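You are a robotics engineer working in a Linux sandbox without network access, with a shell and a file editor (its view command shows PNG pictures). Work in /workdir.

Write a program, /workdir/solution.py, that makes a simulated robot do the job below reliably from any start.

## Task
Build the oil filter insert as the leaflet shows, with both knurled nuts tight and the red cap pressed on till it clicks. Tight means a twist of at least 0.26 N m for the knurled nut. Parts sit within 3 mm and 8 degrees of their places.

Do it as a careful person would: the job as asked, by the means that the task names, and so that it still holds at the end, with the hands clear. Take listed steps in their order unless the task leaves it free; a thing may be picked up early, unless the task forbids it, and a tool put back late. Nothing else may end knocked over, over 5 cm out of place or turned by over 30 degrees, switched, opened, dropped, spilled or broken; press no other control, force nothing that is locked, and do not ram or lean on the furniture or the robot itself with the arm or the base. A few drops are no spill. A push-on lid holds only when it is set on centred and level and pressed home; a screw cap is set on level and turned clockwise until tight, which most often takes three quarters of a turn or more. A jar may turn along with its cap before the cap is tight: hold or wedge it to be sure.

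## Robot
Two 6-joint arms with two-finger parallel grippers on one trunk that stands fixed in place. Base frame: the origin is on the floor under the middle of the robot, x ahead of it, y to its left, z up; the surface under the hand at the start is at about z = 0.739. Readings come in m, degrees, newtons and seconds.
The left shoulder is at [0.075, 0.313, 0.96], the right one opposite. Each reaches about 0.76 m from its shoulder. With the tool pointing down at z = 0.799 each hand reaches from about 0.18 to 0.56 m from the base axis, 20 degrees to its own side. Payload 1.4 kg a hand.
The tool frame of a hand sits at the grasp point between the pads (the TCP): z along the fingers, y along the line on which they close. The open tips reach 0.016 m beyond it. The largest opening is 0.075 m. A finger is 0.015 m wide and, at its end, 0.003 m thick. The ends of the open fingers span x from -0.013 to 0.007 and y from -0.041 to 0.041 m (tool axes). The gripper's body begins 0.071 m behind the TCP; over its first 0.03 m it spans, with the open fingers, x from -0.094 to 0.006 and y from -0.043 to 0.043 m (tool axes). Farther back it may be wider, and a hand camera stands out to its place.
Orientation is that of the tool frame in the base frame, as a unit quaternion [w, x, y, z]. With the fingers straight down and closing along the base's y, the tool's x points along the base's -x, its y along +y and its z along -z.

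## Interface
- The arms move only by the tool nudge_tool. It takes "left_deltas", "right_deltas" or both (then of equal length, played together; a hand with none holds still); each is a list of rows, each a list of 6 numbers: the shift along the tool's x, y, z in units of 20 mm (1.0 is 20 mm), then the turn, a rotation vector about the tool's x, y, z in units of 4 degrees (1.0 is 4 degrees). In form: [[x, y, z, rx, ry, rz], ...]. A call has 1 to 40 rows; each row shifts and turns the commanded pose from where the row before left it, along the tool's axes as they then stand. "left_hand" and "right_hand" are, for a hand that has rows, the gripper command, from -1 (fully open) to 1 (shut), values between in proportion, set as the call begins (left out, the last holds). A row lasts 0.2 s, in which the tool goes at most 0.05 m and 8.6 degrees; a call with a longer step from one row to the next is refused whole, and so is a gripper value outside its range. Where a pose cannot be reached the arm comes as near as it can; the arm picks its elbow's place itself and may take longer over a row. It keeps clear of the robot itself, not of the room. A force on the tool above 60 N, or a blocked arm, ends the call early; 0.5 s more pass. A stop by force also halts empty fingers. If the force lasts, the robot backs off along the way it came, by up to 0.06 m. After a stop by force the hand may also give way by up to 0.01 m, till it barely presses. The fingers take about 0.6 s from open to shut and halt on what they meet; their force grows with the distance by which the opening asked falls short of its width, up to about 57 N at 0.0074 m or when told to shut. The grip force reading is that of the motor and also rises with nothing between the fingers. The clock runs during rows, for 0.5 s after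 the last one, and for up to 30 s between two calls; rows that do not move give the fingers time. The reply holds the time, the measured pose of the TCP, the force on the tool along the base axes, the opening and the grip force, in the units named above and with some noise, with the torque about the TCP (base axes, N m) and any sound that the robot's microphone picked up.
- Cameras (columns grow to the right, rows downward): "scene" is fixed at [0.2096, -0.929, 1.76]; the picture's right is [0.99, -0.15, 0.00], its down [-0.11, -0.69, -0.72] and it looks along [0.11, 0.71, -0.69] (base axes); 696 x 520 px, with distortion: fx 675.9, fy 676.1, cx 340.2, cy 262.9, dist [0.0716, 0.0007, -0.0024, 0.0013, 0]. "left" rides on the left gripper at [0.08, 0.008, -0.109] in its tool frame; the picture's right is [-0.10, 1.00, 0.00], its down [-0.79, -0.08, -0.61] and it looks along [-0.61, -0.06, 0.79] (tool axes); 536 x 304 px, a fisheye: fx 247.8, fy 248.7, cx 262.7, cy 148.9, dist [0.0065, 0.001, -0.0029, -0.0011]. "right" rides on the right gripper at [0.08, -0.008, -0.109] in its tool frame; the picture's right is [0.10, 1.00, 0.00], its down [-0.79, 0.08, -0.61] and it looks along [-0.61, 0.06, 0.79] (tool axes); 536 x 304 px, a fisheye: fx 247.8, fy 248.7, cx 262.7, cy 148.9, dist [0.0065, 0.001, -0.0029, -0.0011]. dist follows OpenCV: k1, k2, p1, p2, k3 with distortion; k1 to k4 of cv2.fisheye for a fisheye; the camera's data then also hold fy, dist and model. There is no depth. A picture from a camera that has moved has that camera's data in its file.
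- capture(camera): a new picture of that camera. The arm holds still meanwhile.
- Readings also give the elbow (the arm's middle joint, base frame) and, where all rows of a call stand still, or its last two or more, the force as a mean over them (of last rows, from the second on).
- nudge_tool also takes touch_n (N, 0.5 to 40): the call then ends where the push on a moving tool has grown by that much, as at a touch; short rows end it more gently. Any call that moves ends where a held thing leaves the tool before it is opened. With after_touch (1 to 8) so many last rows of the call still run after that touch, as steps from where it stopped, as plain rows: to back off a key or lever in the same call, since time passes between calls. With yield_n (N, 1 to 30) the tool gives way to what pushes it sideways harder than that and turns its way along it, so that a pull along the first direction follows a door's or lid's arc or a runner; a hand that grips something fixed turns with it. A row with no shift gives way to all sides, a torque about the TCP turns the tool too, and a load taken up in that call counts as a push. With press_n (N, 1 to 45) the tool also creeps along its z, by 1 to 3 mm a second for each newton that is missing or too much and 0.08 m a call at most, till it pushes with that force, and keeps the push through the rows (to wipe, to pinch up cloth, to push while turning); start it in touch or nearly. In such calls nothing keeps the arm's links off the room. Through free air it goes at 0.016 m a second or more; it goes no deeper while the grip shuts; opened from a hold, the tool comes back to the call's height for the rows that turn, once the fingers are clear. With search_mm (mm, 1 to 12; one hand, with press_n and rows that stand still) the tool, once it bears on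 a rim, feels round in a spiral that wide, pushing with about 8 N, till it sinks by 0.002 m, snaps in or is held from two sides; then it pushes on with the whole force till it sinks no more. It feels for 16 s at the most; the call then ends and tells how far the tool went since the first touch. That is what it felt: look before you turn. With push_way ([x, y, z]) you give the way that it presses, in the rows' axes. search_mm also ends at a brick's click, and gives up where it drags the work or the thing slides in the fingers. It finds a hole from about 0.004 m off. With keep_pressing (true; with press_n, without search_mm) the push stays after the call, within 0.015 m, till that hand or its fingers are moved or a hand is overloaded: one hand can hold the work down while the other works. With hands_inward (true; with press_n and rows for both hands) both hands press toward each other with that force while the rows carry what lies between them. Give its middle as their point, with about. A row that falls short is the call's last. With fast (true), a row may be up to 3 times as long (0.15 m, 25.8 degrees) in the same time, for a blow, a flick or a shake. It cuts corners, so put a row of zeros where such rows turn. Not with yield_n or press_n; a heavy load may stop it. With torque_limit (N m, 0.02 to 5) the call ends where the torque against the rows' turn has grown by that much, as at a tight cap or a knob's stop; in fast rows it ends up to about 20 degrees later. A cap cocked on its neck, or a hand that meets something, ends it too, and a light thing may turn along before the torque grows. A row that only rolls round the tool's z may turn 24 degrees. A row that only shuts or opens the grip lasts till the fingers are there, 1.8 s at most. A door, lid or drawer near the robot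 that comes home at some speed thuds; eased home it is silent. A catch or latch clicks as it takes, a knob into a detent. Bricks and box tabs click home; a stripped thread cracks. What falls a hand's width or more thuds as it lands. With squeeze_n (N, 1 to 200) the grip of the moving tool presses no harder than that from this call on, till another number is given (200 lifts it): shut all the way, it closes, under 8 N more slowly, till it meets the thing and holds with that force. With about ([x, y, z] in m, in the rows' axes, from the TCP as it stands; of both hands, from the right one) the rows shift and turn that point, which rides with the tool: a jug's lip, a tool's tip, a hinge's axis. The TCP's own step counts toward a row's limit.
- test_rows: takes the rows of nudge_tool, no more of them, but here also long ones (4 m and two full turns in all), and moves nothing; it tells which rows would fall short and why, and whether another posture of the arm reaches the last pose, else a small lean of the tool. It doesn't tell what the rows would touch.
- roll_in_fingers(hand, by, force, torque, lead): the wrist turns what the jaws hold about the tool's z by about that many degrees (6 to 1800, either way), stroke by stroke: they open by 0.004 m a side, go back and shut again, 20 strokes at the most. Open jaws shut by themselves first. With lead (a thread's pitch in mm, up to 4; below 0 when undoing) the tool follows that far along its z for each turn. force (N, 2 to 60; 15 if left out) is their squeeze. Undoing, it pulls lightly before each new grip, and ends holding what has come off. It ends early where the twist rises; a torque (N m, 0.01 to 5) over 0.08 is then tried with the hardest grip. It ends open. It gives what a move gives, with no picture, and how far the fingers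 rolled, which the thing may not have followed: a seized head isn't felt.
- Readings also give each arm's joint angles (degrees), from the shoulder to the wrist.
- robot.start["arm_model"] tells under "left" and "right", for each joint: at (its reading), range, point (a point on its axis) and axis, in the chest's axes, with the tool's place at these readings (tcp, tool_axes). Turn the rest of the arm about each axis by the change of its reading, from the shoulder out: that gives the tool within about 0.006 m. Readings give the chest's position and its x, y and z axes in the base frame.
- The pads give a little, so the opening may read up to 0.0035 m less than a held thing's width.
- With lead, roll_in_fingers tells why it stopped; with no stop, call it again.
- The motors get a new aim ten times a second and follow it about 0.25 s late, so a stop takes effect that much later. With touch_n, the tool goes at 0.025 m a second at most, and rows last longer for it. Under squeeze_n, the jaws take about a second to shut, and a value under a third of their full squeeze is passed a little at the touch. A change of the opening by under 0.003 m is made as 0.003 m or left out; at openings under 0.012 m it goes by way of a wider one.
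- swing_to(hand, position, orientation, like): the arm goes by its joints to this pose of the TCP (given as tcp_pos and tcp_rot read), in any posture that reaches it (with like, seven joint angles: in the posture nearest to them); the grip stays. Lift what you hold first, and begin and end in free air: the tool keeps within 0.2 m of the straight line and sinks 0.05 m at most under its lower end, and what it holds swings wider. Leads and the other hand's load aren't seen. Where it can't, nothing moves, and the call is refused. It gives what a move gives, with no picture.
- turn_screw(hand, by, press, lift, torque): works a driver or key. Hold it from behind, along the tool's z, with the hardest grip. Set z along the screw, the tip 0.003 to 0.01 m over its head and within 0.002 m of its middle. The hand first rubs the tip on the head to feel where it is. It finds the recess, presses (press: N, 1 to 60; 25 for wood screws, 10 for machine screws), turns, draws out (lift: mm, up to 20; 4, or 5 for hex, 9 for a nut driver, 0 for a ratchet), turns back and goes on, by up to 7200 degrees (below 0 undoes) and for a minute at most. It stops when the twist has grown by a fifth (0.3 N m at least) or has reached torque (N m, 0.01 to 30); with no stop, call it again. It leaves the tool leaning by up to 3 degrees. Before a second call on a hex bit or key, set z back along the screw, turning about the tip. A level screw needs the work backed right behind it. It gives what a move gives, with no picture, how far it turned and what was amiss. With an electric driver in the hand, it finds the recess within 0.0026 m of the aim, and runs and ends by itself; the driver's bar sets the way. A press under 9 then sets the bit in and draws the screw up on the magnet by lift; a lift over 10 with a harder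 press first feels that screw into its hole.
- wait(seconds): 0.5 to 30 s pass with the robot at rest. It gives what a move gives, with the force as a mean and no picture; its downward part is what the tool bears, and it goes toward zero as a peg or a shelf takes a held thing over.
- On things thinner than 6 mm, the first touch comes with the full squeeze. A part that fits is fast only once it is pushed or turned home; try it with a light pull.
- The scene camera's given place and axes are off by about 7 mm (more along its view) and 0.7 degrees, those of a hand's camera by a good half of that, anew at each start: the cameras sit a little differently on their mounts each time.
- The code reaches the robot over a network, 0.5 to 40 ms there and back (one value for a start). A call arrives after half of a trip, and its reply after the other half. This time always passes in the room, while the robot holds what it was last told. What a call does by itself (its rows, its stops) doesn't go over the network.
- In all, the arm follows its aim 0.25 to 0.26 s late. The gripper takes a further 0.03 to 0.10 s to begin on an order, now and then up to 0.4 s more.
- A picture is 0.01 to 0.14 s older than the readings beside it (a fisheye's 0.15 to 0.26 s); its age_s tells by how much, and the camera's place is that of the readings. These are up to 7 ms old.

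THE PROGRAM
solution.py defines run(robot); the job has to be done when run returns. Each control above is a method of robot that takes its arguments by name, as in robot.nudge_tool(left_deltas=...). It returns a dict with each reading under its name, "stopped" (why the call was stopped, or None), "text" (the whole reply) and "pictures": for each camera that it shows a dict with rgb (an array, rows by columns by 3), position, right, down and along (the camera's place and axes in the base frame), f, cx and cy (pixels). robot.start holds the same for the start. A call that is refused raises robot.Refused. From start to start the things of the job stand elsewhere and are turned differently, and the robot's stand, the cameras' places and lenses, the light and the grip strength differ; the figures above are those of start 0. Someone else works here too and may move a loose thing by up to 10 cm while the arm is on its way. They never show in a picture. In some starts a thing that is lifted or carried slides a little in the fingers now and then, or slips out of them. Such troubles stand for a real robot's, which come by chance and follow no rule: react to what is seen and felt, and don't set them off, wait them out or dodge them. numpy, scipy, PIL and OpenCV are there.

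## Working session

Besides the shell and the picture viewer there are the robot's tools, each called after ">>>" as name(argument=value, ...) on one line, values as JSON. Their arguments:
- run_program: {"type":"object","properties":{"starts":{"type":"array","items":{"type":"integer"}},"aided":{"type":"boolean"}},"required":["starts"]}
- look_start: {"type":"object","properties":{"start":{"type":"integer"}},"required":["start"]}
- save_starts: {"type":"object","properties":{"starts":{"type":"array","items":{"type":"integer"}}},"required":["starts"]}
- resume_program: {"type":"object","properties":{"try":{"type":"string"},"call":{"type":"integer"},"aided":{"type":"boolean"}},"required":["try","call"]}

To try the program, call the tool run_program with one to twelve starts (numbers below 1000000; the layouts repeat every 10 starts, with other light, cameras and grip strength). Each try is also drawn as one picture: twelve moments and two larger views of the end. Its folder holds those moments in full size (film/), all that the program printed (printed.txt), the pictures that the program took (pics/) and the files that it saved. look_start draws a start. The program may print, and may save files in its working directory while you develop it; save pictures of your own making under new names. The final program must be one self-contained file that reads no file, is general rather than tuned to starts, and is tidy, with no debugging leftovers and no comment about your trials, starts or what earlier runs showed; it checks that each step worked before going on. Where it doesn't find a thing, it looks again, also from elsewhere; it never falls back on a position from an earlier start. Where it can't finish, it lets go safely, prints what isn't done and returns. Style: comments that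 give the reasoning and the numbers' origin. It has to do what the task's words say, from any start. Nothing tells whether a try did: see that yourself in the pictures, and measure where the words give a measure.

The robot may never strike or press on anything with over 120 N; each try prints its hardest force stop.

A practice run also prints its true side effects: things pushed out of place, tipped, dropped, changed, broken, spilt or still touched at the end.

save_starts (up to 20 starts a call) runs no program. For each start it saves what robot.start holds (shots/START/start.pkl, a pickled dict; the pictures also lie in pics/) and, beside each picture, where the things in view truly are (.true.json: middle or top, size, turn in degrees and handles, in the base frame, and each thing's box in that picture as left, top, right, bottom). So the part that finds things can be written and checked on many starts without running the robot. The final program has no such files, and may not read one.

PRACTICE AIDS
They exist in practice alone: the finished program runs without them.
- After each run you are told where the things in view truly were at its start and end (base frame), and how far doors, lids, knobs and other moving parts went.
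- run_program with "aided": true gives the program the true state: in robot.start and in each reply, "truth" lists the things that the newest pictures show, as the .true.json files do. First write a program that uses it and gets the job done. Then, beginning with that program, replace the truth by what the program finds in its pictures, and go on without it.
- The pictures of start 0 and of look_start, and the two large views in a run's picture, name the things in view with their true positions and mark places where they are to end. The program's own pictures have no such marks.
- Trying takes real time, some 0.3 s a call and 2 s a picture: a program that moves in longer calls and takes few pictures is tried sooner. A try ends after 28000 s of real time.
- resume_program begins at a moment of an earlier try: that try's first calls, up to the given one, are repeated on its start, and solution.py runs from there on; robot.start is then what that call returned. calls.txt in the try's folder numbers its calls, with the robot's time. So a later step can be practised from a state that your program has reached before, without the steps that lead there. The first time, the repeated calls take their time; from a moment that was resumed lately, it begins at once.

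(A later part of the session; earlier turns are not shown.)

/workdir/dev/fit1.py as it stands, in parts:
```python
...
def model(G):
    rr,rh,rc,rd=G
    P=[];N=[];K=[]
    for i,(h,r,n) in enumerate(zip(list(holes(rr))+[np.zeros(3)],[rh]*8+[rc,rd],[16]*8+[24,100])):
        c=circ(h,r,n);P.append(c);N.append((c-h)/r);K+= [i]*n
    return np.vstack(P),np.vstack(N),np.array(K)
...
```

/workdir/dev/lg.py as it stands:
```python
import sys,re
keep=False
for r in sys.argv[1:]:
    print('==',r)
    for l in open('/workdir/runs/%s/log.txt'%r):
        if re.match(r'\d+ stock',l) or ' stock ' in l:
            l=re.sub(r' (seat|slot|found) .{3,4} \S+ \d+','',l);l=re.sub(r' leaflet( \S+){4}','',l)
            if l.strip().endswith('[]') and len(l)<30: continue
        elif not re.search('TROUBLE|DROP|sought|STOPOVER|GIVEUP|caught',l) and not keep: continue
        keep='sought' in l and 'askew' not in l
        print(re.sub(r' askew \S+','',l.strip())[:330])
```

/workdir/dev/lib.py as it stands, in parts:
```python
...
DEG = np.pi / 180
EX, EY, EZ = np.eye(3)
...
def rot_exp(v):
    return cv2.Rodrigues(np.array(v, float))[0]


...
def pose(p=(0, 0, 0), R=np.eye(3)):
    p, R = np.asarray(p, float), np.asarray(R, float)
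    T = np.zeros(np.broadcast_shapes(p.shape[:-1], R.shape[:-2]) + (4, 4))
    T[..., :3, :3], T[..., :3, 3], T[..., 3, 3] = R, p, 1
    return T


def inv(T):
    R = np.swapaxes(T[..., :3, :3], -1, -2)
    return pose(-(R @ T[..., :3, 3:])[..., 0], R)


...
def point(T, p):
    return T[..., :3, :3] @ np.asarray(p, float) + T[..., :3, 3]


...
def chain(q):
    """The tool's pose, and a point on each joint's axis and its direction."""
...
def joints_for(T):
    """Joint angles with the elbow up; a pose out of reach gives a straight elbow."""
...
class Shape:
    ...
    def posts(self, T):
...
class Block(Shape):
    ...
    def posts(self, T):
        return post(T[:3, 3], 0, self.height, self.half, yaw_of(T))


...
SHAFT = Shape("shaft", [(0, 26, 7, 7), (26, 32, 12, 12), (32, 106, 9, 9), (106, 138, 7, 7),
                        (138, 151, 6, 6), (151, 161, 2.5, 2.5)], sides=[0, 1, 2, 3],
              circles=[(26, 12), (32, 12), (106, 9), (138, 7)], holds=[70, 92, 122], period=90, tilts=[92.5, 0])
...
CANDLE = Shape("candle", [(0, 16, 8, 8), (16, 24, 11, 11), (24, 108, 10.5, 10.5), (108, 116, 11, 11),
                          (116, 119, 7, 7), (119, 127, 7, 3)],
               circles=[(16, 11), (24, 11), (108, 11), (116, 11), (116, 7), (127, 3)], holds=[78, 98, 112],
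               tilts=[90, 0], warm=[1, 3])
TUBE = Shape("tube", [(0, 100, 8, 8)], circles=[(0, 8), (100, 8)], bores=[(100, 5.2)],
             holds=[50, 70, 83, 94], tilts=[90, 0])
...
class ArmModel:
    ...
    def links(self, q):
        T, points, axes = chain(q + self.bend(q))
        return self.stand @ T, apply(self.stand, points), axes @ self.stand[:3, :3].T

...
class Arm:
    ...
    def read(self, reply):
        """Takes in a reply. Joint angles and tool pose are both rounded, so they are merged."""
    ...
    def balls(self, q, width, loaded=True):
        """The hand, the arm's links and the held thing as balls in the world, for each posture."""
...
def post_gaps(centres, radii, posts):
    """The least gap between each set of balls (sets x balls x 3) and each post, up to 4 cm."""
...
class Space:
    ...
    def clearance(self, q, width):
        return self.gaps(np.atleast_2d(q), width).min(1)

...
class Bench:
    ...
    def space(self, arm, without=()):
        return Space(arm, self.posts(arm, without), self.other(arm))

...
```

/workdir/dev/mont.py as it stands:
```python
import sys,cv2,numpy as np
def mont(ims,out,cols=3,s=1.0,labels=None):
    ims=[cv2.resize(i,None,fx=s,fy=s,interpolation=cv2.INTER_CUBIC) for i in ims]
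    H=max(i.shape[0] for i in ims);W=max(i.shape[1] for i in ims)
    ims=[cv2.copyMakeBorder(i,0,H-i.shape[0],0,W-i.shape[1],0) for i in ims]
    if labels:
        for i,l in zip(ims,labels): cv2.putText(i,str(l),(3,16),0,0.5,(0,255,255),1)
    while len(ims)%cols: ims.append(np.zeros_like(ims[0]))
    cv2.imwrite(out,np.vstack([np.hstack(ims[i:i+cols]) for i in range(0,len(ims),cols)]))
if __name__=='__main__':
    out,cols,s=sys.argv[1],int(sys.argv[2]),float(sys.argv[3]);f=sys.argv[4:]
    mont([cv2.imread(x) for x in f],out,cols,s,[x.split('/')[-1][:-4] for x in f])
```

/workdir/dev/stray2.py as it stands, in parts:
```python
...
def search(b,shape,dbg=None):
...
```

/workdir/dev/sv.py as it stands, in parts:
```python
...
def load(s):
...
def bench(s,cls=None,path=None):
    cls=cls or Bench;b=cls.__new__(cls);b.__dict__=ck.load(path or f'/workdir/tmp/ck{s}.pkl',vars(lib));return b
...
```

View /workdir/runs/058_start68/film.png

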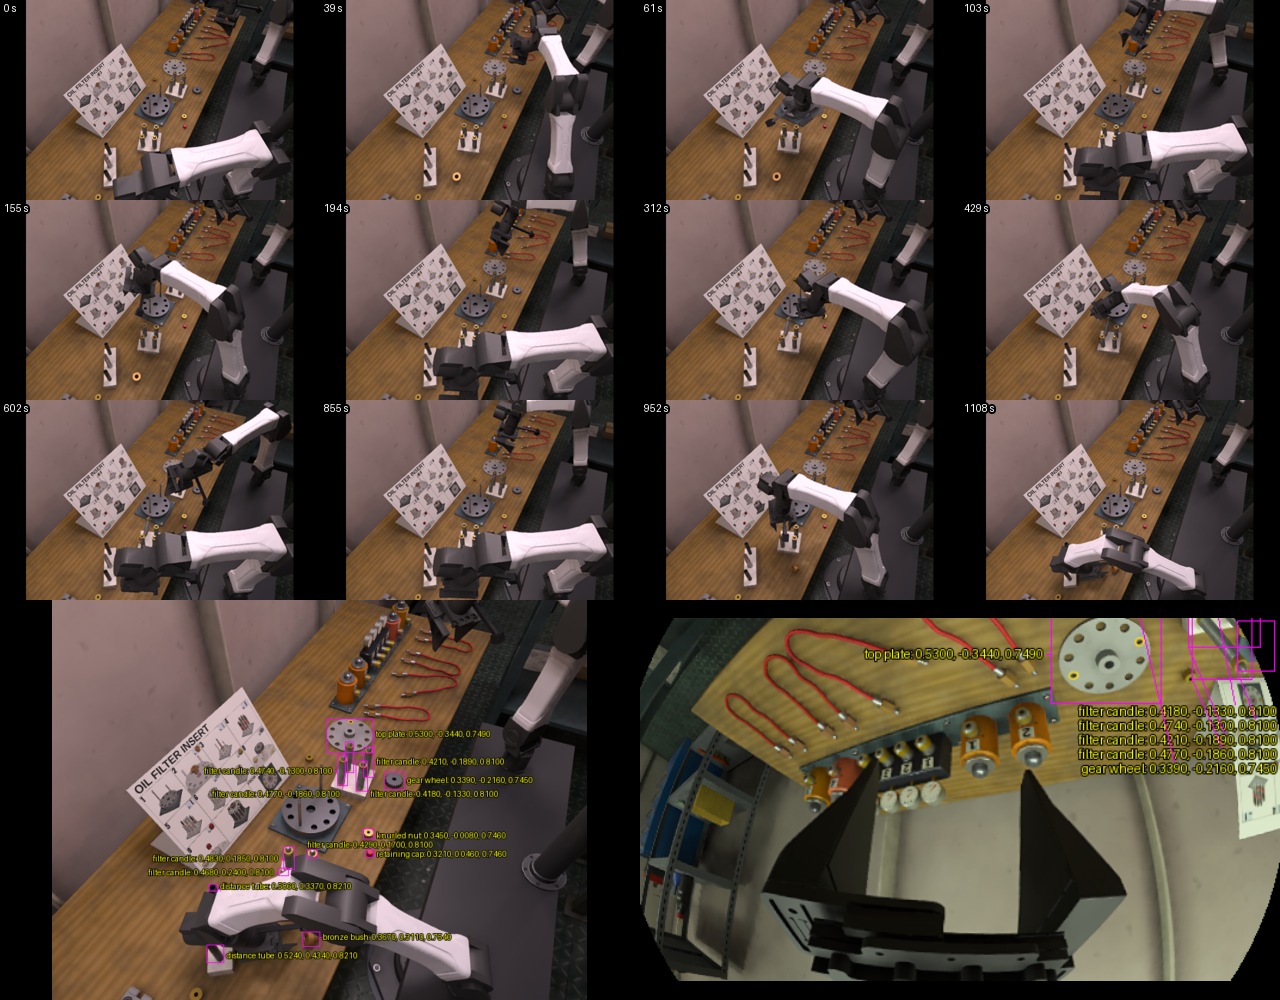

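```bash
cd /workdir/dev; cat t28.py; ls ../runs/058_start68 ../runs/058_start68/film; python3 lg.py 058_start63 058_start66 058_start70 058_start71 | cut -c1-260
```

```text
from sv import *
import sys
import pickle;d=dict(log=pickle.load(open('../runs/%s/log.pkl'%sys.argv[1],'rb')));lo,hi=map(int,sys.argv[2:4])
prev={}
for n,k,a,r in d['log']:
    if k=='capture': continue
    for h in('left','right'):
        q=np.delete(r[h+'_joint angles'],2);p=np.array(r[h+'_tcp_pos'])*1e3
        if lo<=n<=hi and h+'_deltas' in a:
            rows=np.array(a[h+'_deltas']);w,*x=r[h+'_tcp_rot'];R=Rotation.from_quat([*x,w]).as_matrix()
            print(n,h[0],len(rows),'cmd',(R@rows[:,:3].sum(0)*20).round(1),'got',(p-prev[h][0]).round(1),'dq',(q-prev[h][1]).round(1),'F',r[h+'_ft_force'],'w %.1f'%(r[h+'_width']*1e3),r['stopped'] or '')
        prev[h]=p,q

../runs/058_start68:
calls.txt
ck109.pkl
ck275.pkl
ck366.pkl
ck431.pkl
film
film.png
log.pkl
log.txt
pics
printed.txt
shots.bin
solution.py
st109.pkl
st173.pkl
st256.pkl
st356.pkl
st421.pkl
tr124.pkl
tr207.pkl
tr307.pkl
tr372.pkl

../runs/058_start68/film:
00_0s.png
01_39s.png
02_61s.png
03_103s.png
04_155s.png
05_194s.png
06_312s.png
07_429s.png
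08_602s.png
09_855s.png
10_952s.png
11_1108s.png
== 058_start63
136 shaft l 25/92  seen 0.5,-1.0,0.0 76 at 0.2,-0.2,-0.0 grip -0.4,-0.3,-0.1 82  DROP 148 [ 12. 279. 109.] TROUBLE 150 the shaft slipped out of the fingers
199 stock 16 lacking ['shaft']
sought shaf 13.8,273.9,80.4 0 78 209 shaft l 25/92  seen 0.2,0.3,0.4 76 at 1.2,0.3,-0.8 grip 0.3,-0.2,-0.2 82  grip 0.1,-0.1,0.1 76 B hover -0.6,0.4,29.9 end 1.5,-0.8,0.1 seen 1.0,-0.8,-0.4 81
339 candl l 15/78  seen -0.4,-0.5,0.9 82 at 0.0,0.4,-1.0 grip 0.0,-0.5,-0.6 71 B grip -0.1,0.1,-0.4 59 B hover -0.7,1.0,17.9 end -0.0,0.1,1.3 seen 1.2,-2.7,-0.5 39 TROUBLE 365 the candle is not where it should be
414 stock 16 lacking ['candle']
sought cand -71.6,133.5,28.6 78 75 424 candl l 25/78  seen -0.6,0.7,0.5 85 at 0.1,-1.0,1.2 grip 0.7,-0.6,-0.6 70  grip -0.3,-0.0,0.4 58 B hover 0.0,0.2,18.6 end 0.4,-0.2,0.7 seen -0.3,-0.5,0.4 58
644 top p r 45/15  seen 0.3,0.4,0.5 90 at -0.9,-0.4,-1.5 grip -0.1,0.4,0.1 86  grip 0.0,0.0,-0.0 88  DROP 659 [ 57. -94. 192.] TROUBLE 661 the top plate slipped out of the fingers
741 nut l 15/9  seen 1.0,-0.8,0.1 78 at 0.1,0.8,0.2 grip -0.0,-0.1,0.3 71  DROP 753 [-124.   17.  152.] TROUBLE 755 the nut slipped out of the fingers
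sought nut -137.9,-62.4,7.3 178 73 813 nut l 45/9  seen -1.2,3.2,-0.4 75 at -1.1,0.2,1.0 grip 0.3,-0.3,1.1 74  grip -1.2,-0.5,1.1 82  grip 0.5,0.0,0.1 68  hover 0.9,-0.4,14.4 end -0.4,-0.2,1.4 seen 2.2,0.5,0.8 84
844 nut r 145/9 STOPOVER seen 0.9,-0.0,-0.2 75 at 0.5,0.5,-1.1 grip -0.1,0.4,-0.0 71  grip -0.1,0.1,0.1 64  hover -0.5,-0.2,3.0 end -0.1,-0.1,-0.1 sought nut -182.0,103.9,12.7 90 75
906 gear l 15/8  seen -0.8,1.3,-0.8 90 at -1.0,0.6,-1.9 grip -0.5,-0.3,0.7 85  grip -0.3,-0.1,0.4 88  DROP 921 [ -73. -183.  103.] TROUBLE 923 the gear slipped out of the fingers
== 058_start66
162 candl l 50/98  seen 1.3,1.6,0.6 81 at -0.2,0.1,-0.4 grip 0.7,-1.1,-1.4 80 B DROP 174 [-125. -136.   78.] TROUBLE 176 the candle slipped out of the fingers
225 stock 16 lacking ['candle']
sought cand 94.9,-452.2,10.4 91 37  sought cand -12.7,-62.7,109.6 16 42  sought cand -255.7,-373.3,9.7 93 33 302 stock 32 lacking ['candle']
sought cand 126.4,-452.2,10.4 89 35  sought cand -20.8,8.5,112.9 3 43  sought cand -87.0,1.5,20.5 89 37 331 candl l 50/98  seen 0.5,-0.3,0.4 93 at -0.5,-0.1,-0.3 grip -0.0,0.1,-0.2 79 B grip 1.1,-0.2,-1.1 87  hover -0.5,0.6,18.5 caught 4.1,-2.4,15.4 end -2.7,0
401 candl l 40/98  seen -0.1,-0.2,0.7 86 at 0.3,-0.2,-0.8 grip 0.3,-0.0,-0.2 80 B grip -0.1,-0.5,0.1 78  hover -2.3,1.2,15.6 caught 0.1,-0.0,9.7 end -1.7,1.0,0.9 seen -1.1,1.0,-0.2 86
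TROUBLE 540 no loose candle is to be seen
589 stock 16 lacking ['candle']
sought cand 123.5,-440.6,11.9 89 36  sought cand 119.1,147.4,11.7 92 45  sought cand 157.2,-84.9,13.8 89 40 668 stock 32 lacking ['candle']
sought cand 125.4,-453.3,11.3 89 35  sought cand 148.6,190.5,14.6 93 49  sought cand 158.2,-79.0,12.9 90 43  GIVEUP 697 no loose candle is to be seen
TROUBLE 697 no loose candle is to be seen
747 tube l 50/70  seen 0.4,0.7,0.2 86 at 0.6,1.0,0.3 grip 0.8,-0.6,-1.4 94  DROP 760 [ 30. 159. 160.] TROUBLE 762 the tube slipped out of the fingers
811 stock 16 lacking ['tube']
sought tube 21.4,194.6,7.0 90 74 821 tube l 50/70  seen 0.6,0.0,0.1 84 at -0.3,-0.5,-0.3 grip 0.0,-0.3,-0.9 93  grip 0.2,-0.3,-0.3 92  hover 0.7,0.6,124.1 end -0.2,0.1,0.8 seen -0.6,-0.3,-0.0 81
851 tube l 105/50 STOPOVER seen 1.0,0.2,-0.4 88 at -0.5,-0.5,1.7 grip -1.3,-0.5,1.2 82  grip -0.1,-0.0,0.1 83  grip 0.1,-0.1,-0.5 92  hover 0.3,-0.2,2.7 end 0.8,-0.9,-1.3 sought tube -178.6,58.3,7.4 90 78
886 tube r -60/50  seen -0.4,0.2,-0.1 95 at 0.5,0.9,0.8 TROUBLE 894 the fingers missed the tube
946 stock 16 lacking ['tube']
sought tube -162.4,6.0,7.1 90 82 956 tube r 95/83 STOPOVER seen -0.2,0.3,0.1 94 at 0.2,-0.7,-0.9 grip -0.8,0.7,0.8 89  grip -0.1,0.1,0.2 94 B hover 0.5,-0.5,5.4 caught 0.7,-0.5,4.9 end 1.4,0.3,5.4 sought tube -177.6,-389.4,14.5 90 70
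1156 gear l 40/8  seen -0.1,-0.2,-0.1 93 at -0.2,-0.7,-0.3 grip -0.1,-0.1,-0.2 81  DROP 1169 [-152.  -48.   62.] TROUBLE 1171 the gear slipped out of the fingers
== 058_start70
136 shaft l 25/92  seen 0.4,0.6,-0.1 81 at 0.3,0.5,0.1 grip -0.1,-0.2,0.2 86  DROP 148 [-18. 125. 194.] TROUBLE 150 the shaft slipped out of the fingers
199 stock 16 lacking ['shaft']
sought shaf -17.4,123.0,80.1 0 81 209 shaft l 25/92  seen 0.3,0.6,0.3 74 at 1.9,-0.1,0.1 grip 0.6,-0.4,-0.0 79 B grip 0.2,-0.1,-0.3 70 B hover -0.4,0.2,28.1 end 1.1,-0.1,0.0 seen 0.6,-0.0,-0.5 74
423 candl r 20/98  seen -0.2,0.5,0.8 88 at 1.2,-0.6,0.5 grip -0.0,-0.1,-0.5 84 B DROP 435 [-105. -219.   41.] TROUBLE 437 the candle slipped out of the fingers
487 stock 16 lacking ['candle']
sought cand 123.6,-452.3,6.9 91 43  sought cand 114.7,-444.5,9.7 92 41  sought cand 127.2,-451.5,11.8 92 44 564 stock 32 lacking ['candle']
sought cand 136.6,-451.6,13.1 89 42  sought cand 127.3,-443.7,10.8 89 36  sought cand -246.3,502.2,2.4 96 46  GIVEUP 592 no loose candle is to be seen
TROUBLE 592 no loose candle is to be seen
753 top p r 35/15  seen 0.3,0.7,0.4 92 at 1.0,0.4,0.8 grip -0.4,0.3,0.4 93 B grip -0.0,-0.0,0.0 91 B grip 0.0,0.0,-0.0 91 B DROP 771 [  11. -226.  179.] TROUBLE 773 the top plate slipped out of the fingers
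824 stock 16 lacking ['top plate']
sought top  11.5,-225.3,25.6 12 88 833 top p r 35/15  seen -0.1,-0.5,0.3 87 at -0.7,0.0,-0.2 grip -0.3,0.4,-0.3 89 B grip -0.2,0.0,0.2 91 B grip 0.0,0.0,-0.0 92 B grip 0.0,-0.1,-0.1 91  hover -0.7,-0.0,39.8 end 0.6,0.7,1.9 seen 0.4,0.3,-0.1 77
918 gear l 25/8  seen 0.7,-0.7,-0.2 92 at -0.2,-0.1,0.0 grip -0.3,-0.0,-0.1 89  DROP 931 [-165.  -24.   12.] TROUBLE 933 the gear slipped out of the fingers
982 gear l 25/8  seen 3.6,-0.1,-0.0 17 TROUBLE 986 the gear is not where it should be
1073 cap l 25/8  seen 0.1,1.1,0.1 94 at 0.6,0.0,-0.2 grip -0.5,0.1,-0.1 89  DROP 1085 [ 49. 140. 140.] TROUBLE 1087 the cap slipped out of the fingers
sought cap 31.4,129.6,6.7 1 82 1146 cap l 25/8  seen 0.8,0.7,0.3 91 at 0.3,-0.4,0.3 grip 0.2,0.0,-0.1 49  TROUBLE 1157 the cap does not sit right in the fingers
grip 0.2,-0.0,-0.1 73  hover -0.8,-0.3,2.4 end 0.8,-0.9,-0.0 sought cap 34.3,128.9,7.1 1 89 1227 stock 16 lacking []
== 058_start71
109 bush l 35/23  seen -0.7,0.4,0.1 80 at -1.3,0.4,-1.0 grip -0.2,-0.3,-0.6 89  TROUBLE 122 the bush slipped out of the fingers
171 stock 16 lacking ['bush']
sought bush 33.5,172.7,15.5 66 75 181 bush l 70/23 STOPOVER seen 0.8,0.1,-0.4 61 at 0.5,-0.3,1.3 grip 0.7,-0.3,-0.3 73  grip 0.1,0.0,-0.1 72  grip -0.1,-0.2,0.2 75  hover -0.0,0.2,2.8 end 1.0,-0.9,0.2 sought bush -190.8,-24.7,14.9 66 67
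247 shaft l 40/92  seen 0.8,0.3,-0.1 84 at -0.7,-0.7,-1.0 grip 0.1,-0.2,-1.3 87  DROP 259 [-34.  55. 151.] TROUBLE 261 the shaft slipped out of the fingers
310 stock 16 lacking ['shaft']
sought nut -191.3,101.9,7.8 1 84  sought shaf -216.9,46.0,10.1 92 68 329 shaft l 60/70  seen -0.1,0.7,0.7 65 at -0.0,0.0,-0.3 grip 0.4,-0.2,-0.5 85 B grip -0.5,-0.1,0.8 85  hover 1.0,-1.2,29.7 end 1.9,0.5,0.5 seen -1.3,0.1,0.2 86
382 candl r 50/112  seen -1.4,0.7,-0.0 76 at -0.8,-0.3,-1.5 grip -0.6,0.2,0.8 80 B DROP 395 [ 16. -65. 207.] TROUBLE 397 the candle slipped out of the fingers
447 candl r 50/112  seen -1.2,-0.5,0.3 83 at -0.7,0.5,-0.3 grip -1.7,-0.2,1.3 86  grip 0.6,-0.0,-0.5 85  grip -1.8,-0.0,2.0 78  hover -0.4,-0.7,18.5 end 2.2,3.0,1.7 seen -2.2,2.2,0.3 41 TROUBLE 476 the candle is not where it should be
526 stock 16 lacking ['candle']
sought cand 20.6,-64.2,103.2 0 81 535 candl l 50/98  seen 1.2,0.4,-0.3 88 at 0.8,-0.1,0.4 grip 1.1,-0.2,-2.3 76  grip -0.1,-0.2,0.2 83  hover -0.5,0.8,19.3 end 0.5,-0.3,-0.0 seen -0.6,-0.1,0.4 79
618 candl r 30/78  seen 0.1,-0.6,0.5 83 at -0.1,-0.1,-1.0 grip -0.1,0.8,-0.8 74 B grip 0.1,-0.1,-0.1 76 B hover -1.4,-1.0,15.1 caught -0.3,0.3,10.2 end 0.1,0.3,0.7 seen 0.1,-0.8,0.3 68
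647 candl l 30/98  seen -0.4,-0.0,0.8 75 at -0.8,-1.2,-0.6 grip -0.9,-0.5,-0.3 80 B DROP 660 [-80.  40. 117.] TROUBLE 662 the candle slipped out of the fingers
711 stock 16 lacking ['candle']
sought cand -80.3,39.6,71.5 0 84 721 candl l 30/98  seen -0.6,-0.6,0.9 82 at 1.3,0.1,1.9 grip -0.3,-0.4,-0.3 82 B grip -0.2,-0.1,-0.0 82  hover 0.3,-0.4,20.1 end 0.4,-0.2,0.7 seen -0.9,-0.5,0.4 69
748 candl l 35/112  seen -0.1,-0.5,0.2 74 at -0.4,0.5,0.6 grip 0.3,0.2,-0.4 77 B DROP 760 [-83.  41.  64.] TROUBLE 762 the candle slipped out of the fingers
811 stock 16 lacking ['candle']
sought cand -83.5,41.5,71.8 0 84 821 candl l 35/112  seen 0.5,-0.5,0.1 84 at -0.7,0.1,-1.5 grip -0.3,-0.2,-0.0 80  grip 0.2,0.1,-0.4 81  hover -0.6,-0.2,18.9 end 0.3,0.3,0.2 seen 0.2,-0.5,-0.0 78
878 tube l 55/94  seen 2.4,-0.7,0.4 79 at 0.6,0.3,-0.9 grip 0.4,-0.8,-2.0 99  DROP 890 [ 13. 121. 194.] TROUBLE 892 the tube slipped out of the fingers
941 stock 16 lacking ['tube']
sought tube 11.2,118.8,50.1 0 86 951 tube r 65/70  seen 5.1,0.9,-0.3 88 at -0.1,-0.2,0.6 grip 3.3,0.8,-6.8 95  grip -0.1,0.0,0.4 94  grip -0.2,0.3,1.2 98  hover -0.5,0.4,124.4 end 0.5,0.7,1.8 seen 1.1,1.5,0.4 94
1065 nut l 35/9  seen -1.4,2.5,0.3 75 at 1.0,-0.8,2.4 grip -0.3,0.1,0.9 75  DROP 1079 [-108.  -51.  173.] TROUBLE 1081 the nut slipped out of the fingers
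sought nut -116.7,-41.9,7.8 0 76 1139 nut l 35/9  seen 0.4,0.8,0.4 83 at -1.9,0.2,-1.5 grip -1.3,-0.4,0.9 86  grip -0.5,0.2,1.2 80  hover 0.6,0.2,11.6 end 2.7,-0.6,1.5 seen 1.2,-0.2,0.7 81
1191 gear r 45/8  seen 1.0,0.5,-0.4 89 at -1.5,-0.5,-0.2 grip -0.2,0.3,0.1 75  DROP 1203 [ -83. -151.  163.] TROUBLE 1205 the gear slipped out of the fingers
1255 stock 16 lacking ['gear']
sought gear -69.6,-149.5,30.8 0 89 1264 gear r 45/8  seen 0.9,1.3,0.1 88 at 0.2,-0.2,-0.2 grip -0.3,0.1,0.2 69  grip 0.0,-0.0,-0.0 75  square -0.7,-0.3,-0.1 -29 63 grip -0.1,0.1,0.1 71  square -0.9,-0.1,0.7 0 66 hover 0.2,0.2,13.0 end 1.5,0.2,0.1 seen -0.0,0.2
1296 cap l 45/8  seen -0.1,1.0,-0.1 92 at -0.8,0.7,-0.0 grip -0.5,-0.1,0.4 78  DROP 1309 [ 77. 175.  92.] TROUBLE 1311 the cap slipped out of the fingers
sought cap 76.0,175.5,7.0 2 90 1370 cap l 45/8  seen 0.1,0.3,-0.0 95 at 1.5,-0.2,-0.2 grip -0.5,0.0,0.1 79  grip 0.0,-0.0,-0.0 89  hover 1.1,0.1,14.0 end 2.1,-1.0,0.1 seen 0.1,0.5,-0.2 88
```

View /workdir/runs/058_start68/film/11_1108s.png

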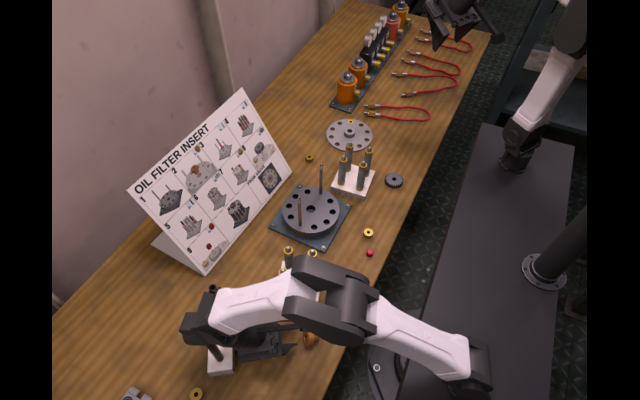

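```bash
cd /workdir/dev; cat sv.py ck.py; python3 t28.py 058_start68 203 207; python3 t28.py 058_start68 367 373; python3 t28.py 058_start68 432 437
```

```text
import os;os.environ['OMP_NUM_THREADS']='1'
import lib,time,pickle
from lib import *
from mont import mont
np.set_printoptions(precision=2,suppress=True,linewidth=200)
SC=np.r_[[1e3]*3,[1/DEG]*3]
def load(s):
    d=pickle.load(open(f'/workdir/runs/009_start{s}/survey.pkl','rb'))
    V=[View(*v) for v in d['views']];M=[]
    for m in d['models']:
        a=ArmModel.__new__(ArmModel);a.__dict__=m;M.append(a)
    F=[np.array([.06,.3,.96]),np.array([.06,-.3,.96])];a,b=M[0].stand[:3,3],M[1].stand[:3,3]
    yaw=np.arctan2(*(a-b)[[1,0]])-np.pi/2;W=upright((a+b)/2,yaw)@pose(-(F[0]+F[1])/2)
    if os.path.exists('/workdir/tmp/W.pkl'): W=pickle.load(open('/workdir/tmp/W.pkl','rb'))[s];yaw=yaw_of(W)
    tr=[(t['name'],point(W,t['centre']),t.get('yaw',0)*DEG+yaw) for t in d['truth']]
    return V,M,W,tr,d
def draw(v,outline,s=3,box=None,col=(0,255,0),gam=1):
    uv=v.pixels(outline[:,:3]);c=uv.mean(0) if len(uv) else v.size/2
    w,h=box if box else (int(np.ptp(uv[:,0]))+24,int(np.ptp(uv[:,1]))+24)
    A=np.array([[s,0,(w/2-c[0])*s],[0,s,(h/2-c[1])*s]])
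    im=cv2.warpAffine(((v.picture['rgb'][...,::-1]/255.)**gam*255).astype(np.uint8),A,(int(w*s),int(h*s)),flags=cv2.INTER_CUBIC)
    for u in uv@A[:,:2].T+A[:,2]: cv2.circle(im,tuple((u*8).round().astype(int).tolist()),6,col,-1,cv2.LINE_AA,3)
    return im
def side(v,c,w,lo,hi,s=4,axis=EZ,gam=.7,marks=True):
    """picture laid on the upright plane through c facing the camera; s px per mm"""
    x=unit(np.cross(c-v.eye,axis));us=np.arange(-w,w,1/s)*MM;zs=np.arange(hi,lo,-1/s)*MM
    P=c+us[None,:,None]*x+zs[:,None,None]*axis
    im=cv2.remap(((v.picture['rgb'][...,::-1]/255.)**gam*255).astype(np.uint8),v.pixels(P).astype(np.float32),None,cv2.INTER_CUBIC)
    for z in range(int(np.ceil(lo/10))*10,int(hi),10):
        y=int((hi-z)*s);cv2.line(im,(0,y),(8,y),(0,255,255));cv2.putText(im,str(z),(9,y+4),0,.35,(0,255,255))
    e=v.eye-c-axis*(lo+hi)/2e3;cv2.putText(im,'d%d e%d'%(norm(e)*1e3,np.arcsin(e@axis/norm(e))/DEG),(40,12),0,.4,(255,255,0));return im
import ck
def bench(s,cls=None,path=None):
    cls=cls or Bench;b=cls.__new__(cls);b.__dict__=ck.load(path or f'/workdir/tmp/ck{s}.pkl',vars(lib));return b
def world_of(SH):
    P=[t['centre'] for x in SH[len(SH)//3:] for t in x['truth'] or [] if 'filter c' in t['name'] and not t.get('tilt')]
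    B=[t['centre'] for x in SH[6:] for t in x['truth'] or [] if 'bronze bush' in t['name']];c=np.median(B,0)
    P=np.unique(P,axis=0);P=P[abs(norm((P-c)[:,:2],axis=1)-.06)<.003];P=P[abs(P[:,2]-c[2]-.05)<.002];a=np.arctan2(*(P-c)[:,[1,0]].T)
    yaw=np.angle(np.exp(10j*(a-np.pi/2)).mean())/10;k=np.round((a-np.pi/2-yaw)/(36*DEG)).astype(int)%10
    o=(P[:,:2]-STATIONS[k]@turn(2,yaw)[:2,:2].T).mean(0);return inv(upright([*o,P[:,2].mean()-.0875],yaw))
"""checkpoints: pickle the job without robot; classes and shapes by name"""
import pickle,io
def dump(obj,path,G):
    names={id(v):k for k,v in G.items() if (isinstance(v,type) and v.__module__==G['Thing'].__module__) or isinstance(v,G['Shape'])}
    class P(pickle.Pickler):
        def persistent_id(s,o):
            if id(o) in names: return names[id(o)]
            if type(o).__name__ in('Rec','Fake'): return '@robot'
        def reducer_override(s,o):
            if isinstance(o,G['View']): return (G['View'],(o.picture,o.T,o.blockers))
            return NotImplemented
    f=open(path,'wb') if isinstance(path,str) else path;P(f,4).dump(obj);f.flush()
def load(path,G,robot=None):
    class U(pickle.Unpickler):
        def persistent_load(s,k): return robot if k=='@robot' else G[k]
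    import os
    if path.endswith('shots.pkl') and not os.path.exists(path):
        f=open(path[:-3]+'bin','rb');S=[]
        try:
            while 1: S.append(U(f).load())
        except EOFError: pass
        L=path.replace('shots','log');return dict(shots=S,log=pickle.load(open(L,'rb')) if os.path.exists(L) else [])
    return U(open(path,'rb')).load()
203 r 27 cmd [-136.6 -228.2  238. ] got [-363.8  -88.6  204.5] dq [-33.8 -71.8  55.4  19.3 -45.  -98.4] F [-3.3, 3.8, -5.3] w 75.0 
204 l 19 cmd [-121.5  -61.  -160.2] got [-126.9 -127.8  -92.9] dq [ 59.8 -18.9  43.3   8.4  49.3  61.3] F [1.0, -0.1, 0.4] w 0.0 
207 l 23 cmd [84.  82.4 30.1] got [ 0.8 -1.4 -5.8] dq [-2.1 -0.3  0.4 -3.  -2.8 -6.4] F [-0.3, -1.7, 0.7] w 0.0 
367 l 27 cmd [ 33.2 -58.7   3.3] got [ 19.3 -58.2  -9.4] dq [-20.8  42.7 -78.7 106.1 -58.9  23.6] F [-0.3, 0.2, 0.5] w 48.5 
370 l 7 cmd [  0.3   0.  -33.4] got [ 14.1   2.7 -19.7] dq [ 0.   1.2  0.2 -5.6 -0.4  0.1] F [-2.1, -1.9, 5.4] w 48.5 
371 l 6 cmd [-10.   -1.9 -18.1] got [ 4.5 -0.2 -5.2] dq [ 0.1  0.8 -0.8 -0.8 -0.2  0.1] F [-2.0, -1.6, 10.3] w 48.5 
372 l 6 cmd [-10.2   0.2 -14.2] got [ 0.7  1.1 -5.1] dq [ 0.1  0.1  0.7 -1.5  0.4  0. ] F [0.0, -2.4, 12.3] w 48.5 
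373 l 19 cmd [ -71.1 -121.   207. ] got [-23.3 -96.9 186.8] dq [ 21.8 -38.1   9.8   4.9  12.5   3.4] F [1.4, 0.1, 0.2] w 48.5 
432 l 29 cmd [  4.5 -66.2  -8.5] got [  9.3 -48.8 -26. ] dq [-19.7  50.1 -84.1 114.7 -51.4  22.4] F [0.5, 0.4, 0.1] w 48.5 
435 l 8 cmd [  1.6   1.8 -33.3] got [ 18.    5.6 -17.8] dq [-0.1  1.9 -1.9 -4.3 -0.2 -0.6] F [-1.3, -1.6, 6.2] w 48.5 
436 l 7 cmd [-15.5  -2.5 -21.2] got [ 2.1  1.  -6.2] dq [ 0.  -0.1  1.  -2.3  0.4  0.3] F [0.7, -2.2, 12.7] w 48.5 
437 l 6 cmd [-11.   -3.5 -13.5] got [ 4.8  0.5 -1.6] dq [ 0.2  0.4 -0.8 -0.4 -0.2 -0.5] F [2.0, 0.6, -0.2] w 48.5 stopped in row 6 (left hand): the arm was blocked (forearm on something outside); the commanded pose is now the measured one
```

```bash
cd /workdir/dev; cat > t94.py <<'E'
from sv import *
log=pickle.load(open('../runs/058_start68/log.pkl','rb'))
b=bench(0,Job,'../runs/058_start68/ck431.pkl');a=b.arms[0]
R={n:(k,x,r) for n,k,x,r in log}
for n in (367,370,372,432,435,436):
    a.read(R[n][2]);T,P,A=a.model.links(a.q);print(n,'q',a.q/DEG,'clear',b.space(a).clearance(a.q,a.width)*1e3)
    c,r=a.balls(a.q,a.width)
    for t in b.things:
        if t.shape in(TUBE,SHAFT,CANDLE):
            top=point(t.T,t.shape.height*EZ);g=[post_gaps(c[None,[i]],r[[i]],t.shape.posts(t.T)).min() for i in range(len(r))]
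            if min(g)<.039: print('   ',t.shape.name,'tool',point(inv(T),top)*1e3,'gap %.1f'%(min(g)*1e3),np.argmin(g)-len(r))
for n in (204,207):
    a.read(R[n][2]);print(n,a.q/DEG,R[n][2]['text'][:300])
a.read(R[204][2]);T=chain(a.q)[0]
for row in R[207][1]['left_deltas']:
    T=T@pose(np.array(row[:3])*.02,rot_exp(np.array(row[3:])*4*DEG));print(joints_for(T)/DEG)
E
python3 t94.py
```

```text
367 q [ 15.21  56.11  73.16  78.59 104.46 -22.84] clear [20.24]
    tube tool [-121.88  -15.3  -139.27] gap 35.0 -19
370 q [ 15.23  57.3   73.38  73.   104.87 -22.94] clear [7.67]
    shaft tool [ -86.3   -69.42 -167.95] gap 31.9 -23
    tube tool [-110.62  -11.2  -143.29] gap 22.5 -19
372 q [ 15.05  58.22  73.3   70.72 104.66 -23.02] clear [10.86]
    shaft tool [ -82.33  -67.17 -172.97] gap 27.4 -23
    tube tool [-105.66   -8.64 -148.09] gap 17.0 -19
432 q [ 15.31  54.66  75.87  76.77 109.84  -9.86] clear [17.7]
435 q [ 15.44  56.63  73.99  72.48 110.05  -9.25] clear [7.74]
    shaft tool [-103.04  -58.64 -160.68] gap 31.5 -23
    tube tool [-113.1     5.67 -141.94] gap 24.5 -19
436 q [ 15.4   56.49  75.02  70.22 109.68  -9.59] clear [9.88]
    shaft tool [-102.09  -59.15 -162.86] gap 30.1 -23
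    tube tool [-111.55    5.15 -143.76] gap 22.7 -19
204 [-30.4  -20.58 137.29  72.31  42.35 -57.5 ] clock: 517.3
left_tcp_pos: [0.21, 0.3256, 0.9437]
left_tcp_rot: [0.228, -0.181, 0.894, 0.34]
left_ft_force: [1.0, -0.1, 0.4]
left_mean force: [1.04, -0.05, 0.43]
left_ft_torque: [-0.03, 0.02, -0.07]
left_width: 0.0
left_finger_force: 45.6
left_joint angles: [30.5, -20.6, 0.0, 137.3, 72.3, 137.7, 57.
207 [-28.32 -20.91 137.7   69.3   45.19 -51.12] clock: 519.5
left_tcp_pos: [0.2108, 0.3242, 0.9379]
left_tcp_rot: [0.206, -0.161, 0.909, 0.324]
left_ft_force: [-0.3, -1.7, 0.7]
left_ft_torque: [-0.04, -0.01, -0.01]
left_width: 0.0
left_finger_force: 46.0
left_joint angles: [28.4, -20.9, 0.0, 137.7, 69.3, 134.9, 51.1]
left_elbow: [-0.005, 0.3349, 
[-29.79 -20.63 137.35  71.53  43.21 -55.8 ]
[-28.38 -20.73 137.5   69.68  45.23 -51.85]
[-26.37 -20.9  137.72  67.02  48.09 -46.16]
[-24.35 -21.09 137.94  64.33  50.94 -40.44]
[-22.33 -21.29 138.16  61.62  53.78 -34.69]
[-20.31 -21.5  138.38  58.88  56.6  -28.92]
[-18.28 -21.73 138.61  56.12  59.4  -23.13]
[-16.25 -21.97 138.84  53.34  62.2  -17.31]
[-14.22 -22.22 139.07  50.54  64.98 -11.48]
[-12.18 -22.48 139.31  47.73  67.74  -5.64]
[-10.14 -22.75 139.56  44.9   70.5    0.22]
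[ -8.1  -23.03 139.81  42.05  73.25   6.1 ]
[ -6.05 -23.31 140.06  39.19  75.98  11.98]
[ -4.   -23.6  140.32  36.32  78.71  17.88]
[ -1.96 -23.9  140.58  33.44  81.43  23.79]
[  0.09 -24.21 140.85  30.55  84.14  29.71]
[  2.15 -24.51 141.12  27.64  86.85  35.64]
[  4.2  -24.83 141.4   24.73  89.54  41.57]
[  5.64 -25.05 141.59  22.69  91.43  45.74]
[  6.25 -25.14 141.67  21.81  92.24  47.52]
[  6.25 -25.14 141.67  21.81  92.24  47.52]
[  6.25 -25.14 141.67  21.81  92.24  47.52]
[  6.25 -25.14 141.67  21.81  92.24  47.52]
```

```bash
cd /workdir/dev; cat > t94.py <<'E'
import pickle,glob,re,collections
C=collections.Counter()
for f in sorted(glob.glob('../runs/058*/log.pkl')+glob.glob('../runs/056*/log.pkl')+glob.glob('../runs/049*/log.pkl')):
  for n,k,x,r in pickle.load(open(f,'rb')):
    t=r.get('text','')
    extra=[l for l in t.split('\n') if not re.match(r'(clock|left_|right_|chest|heard|picture|truth)',l) and l.strip()]
    for l in extra:
        key=re.sub(r'[-\d.]+','#',l)[:110]
        if not C[key] or 'short' in l: print(f[8:19],n,l[:260])
        C[key]+=1
E
python3 t94.py | head -40
```

```text
049_start40 1 left joints allow a turn about the tool's z of: [160.0, -90.0]
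049_start40 2 right joints allow a turn about the tool's z of: [160.0, -90.0]
049_start40 7 taken
049_start40 611 stopped in row 17 (left hand): the torque grew by the amount asked; the commanded pose is now the measured one
049_start40 731 stopped in row 28 (right hand): the torque grew by the amount asked; the commanded pose is now the measured one
049_start41 262 stopped in row 10 (right hand): the held thing left the tool; the commanded pose is now the measured one
049_start41 353 stopped in row 5 (left hand): the held thing left the tool; the commanded pose is now the measured one
049_start44 792 stops so far: 1, the hardest at 114 N
049_start44 792 stopped in row 11 (left hand): the force on the tool passed its limit at 114 N (the readings are from after the stop); the commanded pose is now the measured one
056_start52 1111 stops so far: 1
056_start52 1111 stopped in row 13 (left hand): the arm was blocked; the commanded pose is now the measured one
056_start54 1213 stopped in row 13 (right hand): the arm was blocked; the commanded pose is now the measured one
056_start58 590 stopped in row 4 (right hand): the force on the tool passed its limit at 62 N (the readings are from after the stop); the commanded pose is now the measured one
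056_start59 803 left hand out of reach, approached as far as the arm can: row 21 (row 21: joint 4 at its end (1 is at the shoulder); short by 0.007 m and 3.0 degrees)
058_start68 207 left hand out of reach, approached as far as the arm can: row 3 (row 3: the arm would meet the robot's body; short by 0.004 m and 3.0 degrees)
058_start68 370 the left forearm leant on something, up to 6 N
058_start68 437 stopped in row 6 (left hand): the arm was blocked (forearm on something outside); the commanded pose is now the measured one
```

```bash
cd /workdir/dev; cat show.py; cat > t95.py <<'E'
import re,glob,sys,collections,numpy as np
D=collections.defaultdict(list)
for p in sys.argv[1:]:
  for f in glob.glob('../runs/%s*/log.txt'%p):
    for l in open(f):
        m=re.search(r'\d+ (bush|shaft|candl|tube|top p|nut|gear|cap) [lr] -?\d+/\d+',l)
        if not m: continue
        l=l[m.end():]
        for i,x in enumerate(re.finditer(r'seen (\S+) (\d+)',l)): D[m[1],'seen%d'%min(i,1)].append(int(x[2]))
        for x in re.finditer(r'grip (\S+) (\d+)',l): D[m[1],'grip'].append(int(x[2]))
        for x in re.finditer(r'square (\S+) \S+ (\d+)',l): D[m[1],'square'].append(int(x[2]))
for k in sorted(D): v=sorted(D[k]);print(k,len(v),v[:8],int(np.median(v)))
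E
python3 t95.py 049 056 058; python3 show.py 058_start64 885; cp ../tmp/m.png ../tmp/m1.png; python3 show.py 058_start70 1157
```

```text
"""show.py run n1 n2 ... : shots with overlays"""
from sv import *
import sys
d=ck.load('../runs/%s/shots.pkl'%sys.argv[1],vars(lib));ims=[];L=[]
print([s['n'] for s in d['shots']])
for s in d['shots']:
    if str(s['n']) in sys.argv[2:]:
        v=s['view'];v.T=s['T0'];TH=s['things']
        out=[sh.outline(v,T,np.vstack([a.columns(shifted(b,-2*MM*EZ),MM) for a,b in TH if b is not T and not (sh is BASE and a is BASE_FOOT)])) for sh,T in TH]
        im=cv2.resize(((v.picture['rgb'][...,::-1]/255.)**.7*255).astype(np.uint8),None,fx=1.8,fy=1.8,interpolation=cv2.INTER_CUBIC)
        for u in (v.pixels(np.vstack(out)[:,:3])+.5)*1.8-.5: cv2.circle(im,tuple((u*8).round().astype(int).tolist()),5,(0,255,0),-1,cv2.LINE_AA,3)
        ims.append(im);L.append(s['n'])
        if os.environ.get('TR'): print(s['n'],[(t['name'],t['centre'],t.get('yaw'),{k:x for k,x in t.items() if k not in('name','centre','yaw','box','size')}) for t in s['truth'] or [] if any(k in t['name'] for k in os.environ['TR'].split(','))])
if ims: mont(ims,'../tmp/m.png',2,labels=L)
('bush', 'grip') 89 [60, 64, 66, 66, 68, 68, 68, 69] 79
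('bush', 'seen0') 47 [15, 16, 18, 60, 60, 61, 62, 65] 73
('bush', 'seen1') 28 [68, 79, 81, 81, 82, 82, 83, 83] 84
('candl', 'grip') 398 [49, 51, 53, 55, 56, 56, 57, 57] 76
('candl', 'seen0') 203 [32, 35, 45, 52, 63, 64, 67, 68] 85
('candl', 'seen1') 176 [39, 41, 56, 57, 57, 58, 58, 61] 78
('cap', 'grip') 50 [49, 51, 60, 61, 63, 68, 70, 71] 81
('cap', 'seen0') 29 [71, 74, 78, 84, 85, 85, 86, 88] 91
('cap', 'seen1') 13 [80, 83, 86, 88, 88, 88, 89, 89] 89
('gear', 'grip') 70 [62, 64, 64, 67, 69, 71, 73, 73] 87
('gear', 'seen0') 26 [17, 60, 81, 82, 88, 88, 88, 88] 90
('gear', 'seen1') 17 [81, 82, 85, 85, 86, 86, 86, 87] 87
('gear', 'square') 33 [55, 55, 56, 63, 63, 64, 64, 64] 67
('nut', 'grip') 86 [64, 65, 68, 68, 68, 69, 70, 70] 77
('nut', 'seen0') 47 [11, 12, 62, 64, 67, 67, 69, 70] 76
('nut', 'seen1') 38 [73, 74, 74, 74, 77, 78, 78, 79] 82
('shaft', 'grip') 77 [66, 66, 67, 67, 68, 68, 69, 69] 78
('shaft', 'seen0') 34 [51, 58, 65, 66, 71, 71, 73, 74] 79
('shaft', 'seen1') 23 [73, 74, 74, 76, 76, 78, 78, 79] 83
('top p', 'grip') 65 [79, 80, 82, 83, 84, 84, 85, 85] 88
('top p', 'seen0') 24 [83, 86, 87, 88, 88, 89, 89, 90] 90
('top p', 'seen1') 19 [75, 77, 77, 77, 77, 77, 79, 79] 80
('tube', 'grip') 106 [55, 62, 66, 67, 69, 69, 70, 70] 86
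('tube', 'seen0') 53 [58, 64, 68, 77, 77, 78, 78, 79] 84
('tube', 'seen1') 42 [0, 54, 56, 60, 66, 67, 67, 68] 78
[7, 10, 13, 16, 19, 22, 25, 28, 31, 35, 38, 41, 44, 47, 50, 53, 56, 59, 63, 66, 69, 72, 75, 78, 81, 84, 88, 91, 94, 97, 100, 103, 106, 109, 113, 121, 124, 136, 139, 147, 150, 162, 165, 173, 176, 189, 193, 201, 204, 216, 220, 228, 231, 243, 247, 255, 262, 265, 268, 271, 274, 277, 280, 283, 287, 290, 293, 296, 299, 302, 305, 308, 311, 314, 317, 320, 328, 331, 343, 347, 355, 358, 370, 373, 381, 387, 390, 393, 396, 399, 402, 405, 408, 412, 415, 418, 421, 424, 427, 430, 433, 436, 439, 442, 445, 448, 451, 454, 457, 460, 463, 466, 469, 473, 476, 479, 482, 485, 488, 491, 494, 498, 501, 504, 507, 510, 513, 516, 519, 522, 525, 528, 531, 534, 537, 540, 543, 546, 549, 552, 555, 558, 566, 569, 581, 584, 592, 595, 608, 611, 614, 617, 625, 629, 639, 642, 645, 655, 658, 661, 664, 676, 680, 683, 686, 689, 692, 695, 698, 701, 705, 708, 711, 714, 717, 720, 723, 726, 729, 732, 735, 738, 741, 744, 747, 750, 753, 757, 760, 763, 766, 769, 772, 775, 778, 782, 785, 788, 791, 794, 797, 800, 803, 806, 809, 812, 815, 818, 822, 825, 828, 831, 835, 838, 841, 844, 847, 850, 853, 856, 860, 863, 866, 869, 872, 875, 878, 881, 885, 892, 895, 898, 901, 904, 907, 910, 913, 917, 920, 923, 926, 929, 932, 935, 938, 942, 950, 953, 969, 972, 980, 983, 999, 1002, 1005, 1008, 1011, 1014, 1017, 1020, 1023, 1027, 1030, 1033, 1036, 1039, 1042, 1045, 1048, 1051, 1059, 1062, 1065, 1077, 1081, 1089, 1092, 1103, 1107, 1115, 1122, 1125, 1128, 1131, 1134, 1137, 1140, 1143, 1147, 1150, 1153, 1156, 1159, 1162, 1165, 1168, 1171, 1174, 1177, 1180, 1188, 1191, 1202, 1206, 1214, 1217, 1220, 1222, 1233, 1236, 1244, 1247, 1262]
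[7, 10, 13, 16, 19, 22, 25, 28, 31, 35, 38, 41, 44, 47, 50, 53, 56, 59, 63, 66, 69, 72, 75, 78, 81, 84, 88, 91, 94, 97, 100, 103, 106, 109, 113, 121, 124, 136, 139, 147, 153, 156, 159, 162, 165, 168, 171, 174, 178, 181, 184, 187, 190, 193, 196, 199, 203, 206, 209, 212, 220, 223, 235, 238, 246, 249, 261, 265, 273, 276, 288, 292, 300, 303, 315, 319, 327, 330, 342, 346, 354, 357, 369, 372, 380, 383, 395, 399, 407, 410, 423, 426, 434, 441, 444, 447, 450, 453, 456, 459, 462, 466, 469, 472, 475, 478, 481, 484, 487, 490, 493, 496, 499, 502, 505, 508, 511, 514, 518, 521, 524, 527, 530, 533, 536, 539, 543, 546, 549, 552, 555, 558, 561, 564, 567, 570, 573, 576, 579, 582, 586, 589, 592, 595, 598, 601, 604, 607, 610, 613, 616, 620, 623, 626, 629, 632, 635, 638, 641, 645, 653, 656, 672, 675, 683, 686, 704, 707, 710, 713, 716, 719, 722, 725, 728, 732, 735, 738, 741, 744, 747, 750, 753, 756, 764, 767, 770, 777, 780, 783, 786, 789, 793, 796, 799, 803, 806, 809, 812, 815, 818, 821, 824, 827, 830, 833, 836, 844, 847, 850, 853, 866, 870, 878, 881, 892, 896, 904, 907, 918, 922, 930, 936, 939, 942, 945, 948, 951, 954, 957, 961, 964, 967, 970, 973, 976, 979, 982, 986, 989, 992, 995, 998, 1001, 1004, 1007, 1010, 1014, 1017, 1020, 1023, 1026, 1029, 1032, 1035, 1039, 1047, 1050, 1052, 1055, 1057, 1060, 1062, 1073, 1076, 1084, 1090, 1093, 1096, 1099, 1102, 1105, 1108, 1111, 1115, 1118, 1121, 1124, 1127, 1130, 1133, 1136, 1140, 1143, 1146, 1149, 1157, 1160, 1172, 1175, 1178, 1181, 1184, 1187, 1190, 1193, 1196, 1199, 1202, 1206, 1209, 1212, 1215, 1218, 1221, 1224, 1227, 1231, 1239, 1242, 1259]
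```

```bash
cd /workdir/dev; sed -i "s/^print(\[s\['n'\] for s in d\['shots'\]\])/if len(sys.argv)<3: print([s['n'] for s in d['shots']])/" show.py; python3 -c "
import cv2,numpy as np
a,b=cv2.imread('../tmp/m1.png'),cv2.imread('../tmp/m.png');cv2.imwrite('../tmp/m2.png',np.vstack([a[:,:965],b[:,:965]]))"; grep -n "^938 tube" ../runs/058_start64/log.txt | cut -c1-200; grep -E "^(881|938|109) stock" ../runs/058_start64/log.txt | grep -oE "(found shaf|slot tube) \S+ [0-9]+"
```

```text
25:938 tube l 25/83  seen 0.5,0.4,0.2 84 at 0.9,-0.9,0.8 grip -0.2,-0.4,-0.2 87  grip 0.1,-0.1,-0.0 83  hover 0.1,-0.4,125.7 end 1.9,0.0,0.1 askew 0.25 seen 0.6,0.1,-0.6 89
found shaf -74.1,370.7,0.2 84
slot tube -0.8,-0.7,1.8 90
slot tube -0.1,-0.9,1.5 89
found shaf -74.0,370.7,-0.5 90
slot tube 0.0,0.3,0.6 88
slot tube -0.2,0.6,0.6 90
found shaf -74.1,370.7,-0.0 92
slot tube 0.1,0.2,0.2 87
slot tube -0.7,-0.3,1.1 85
```

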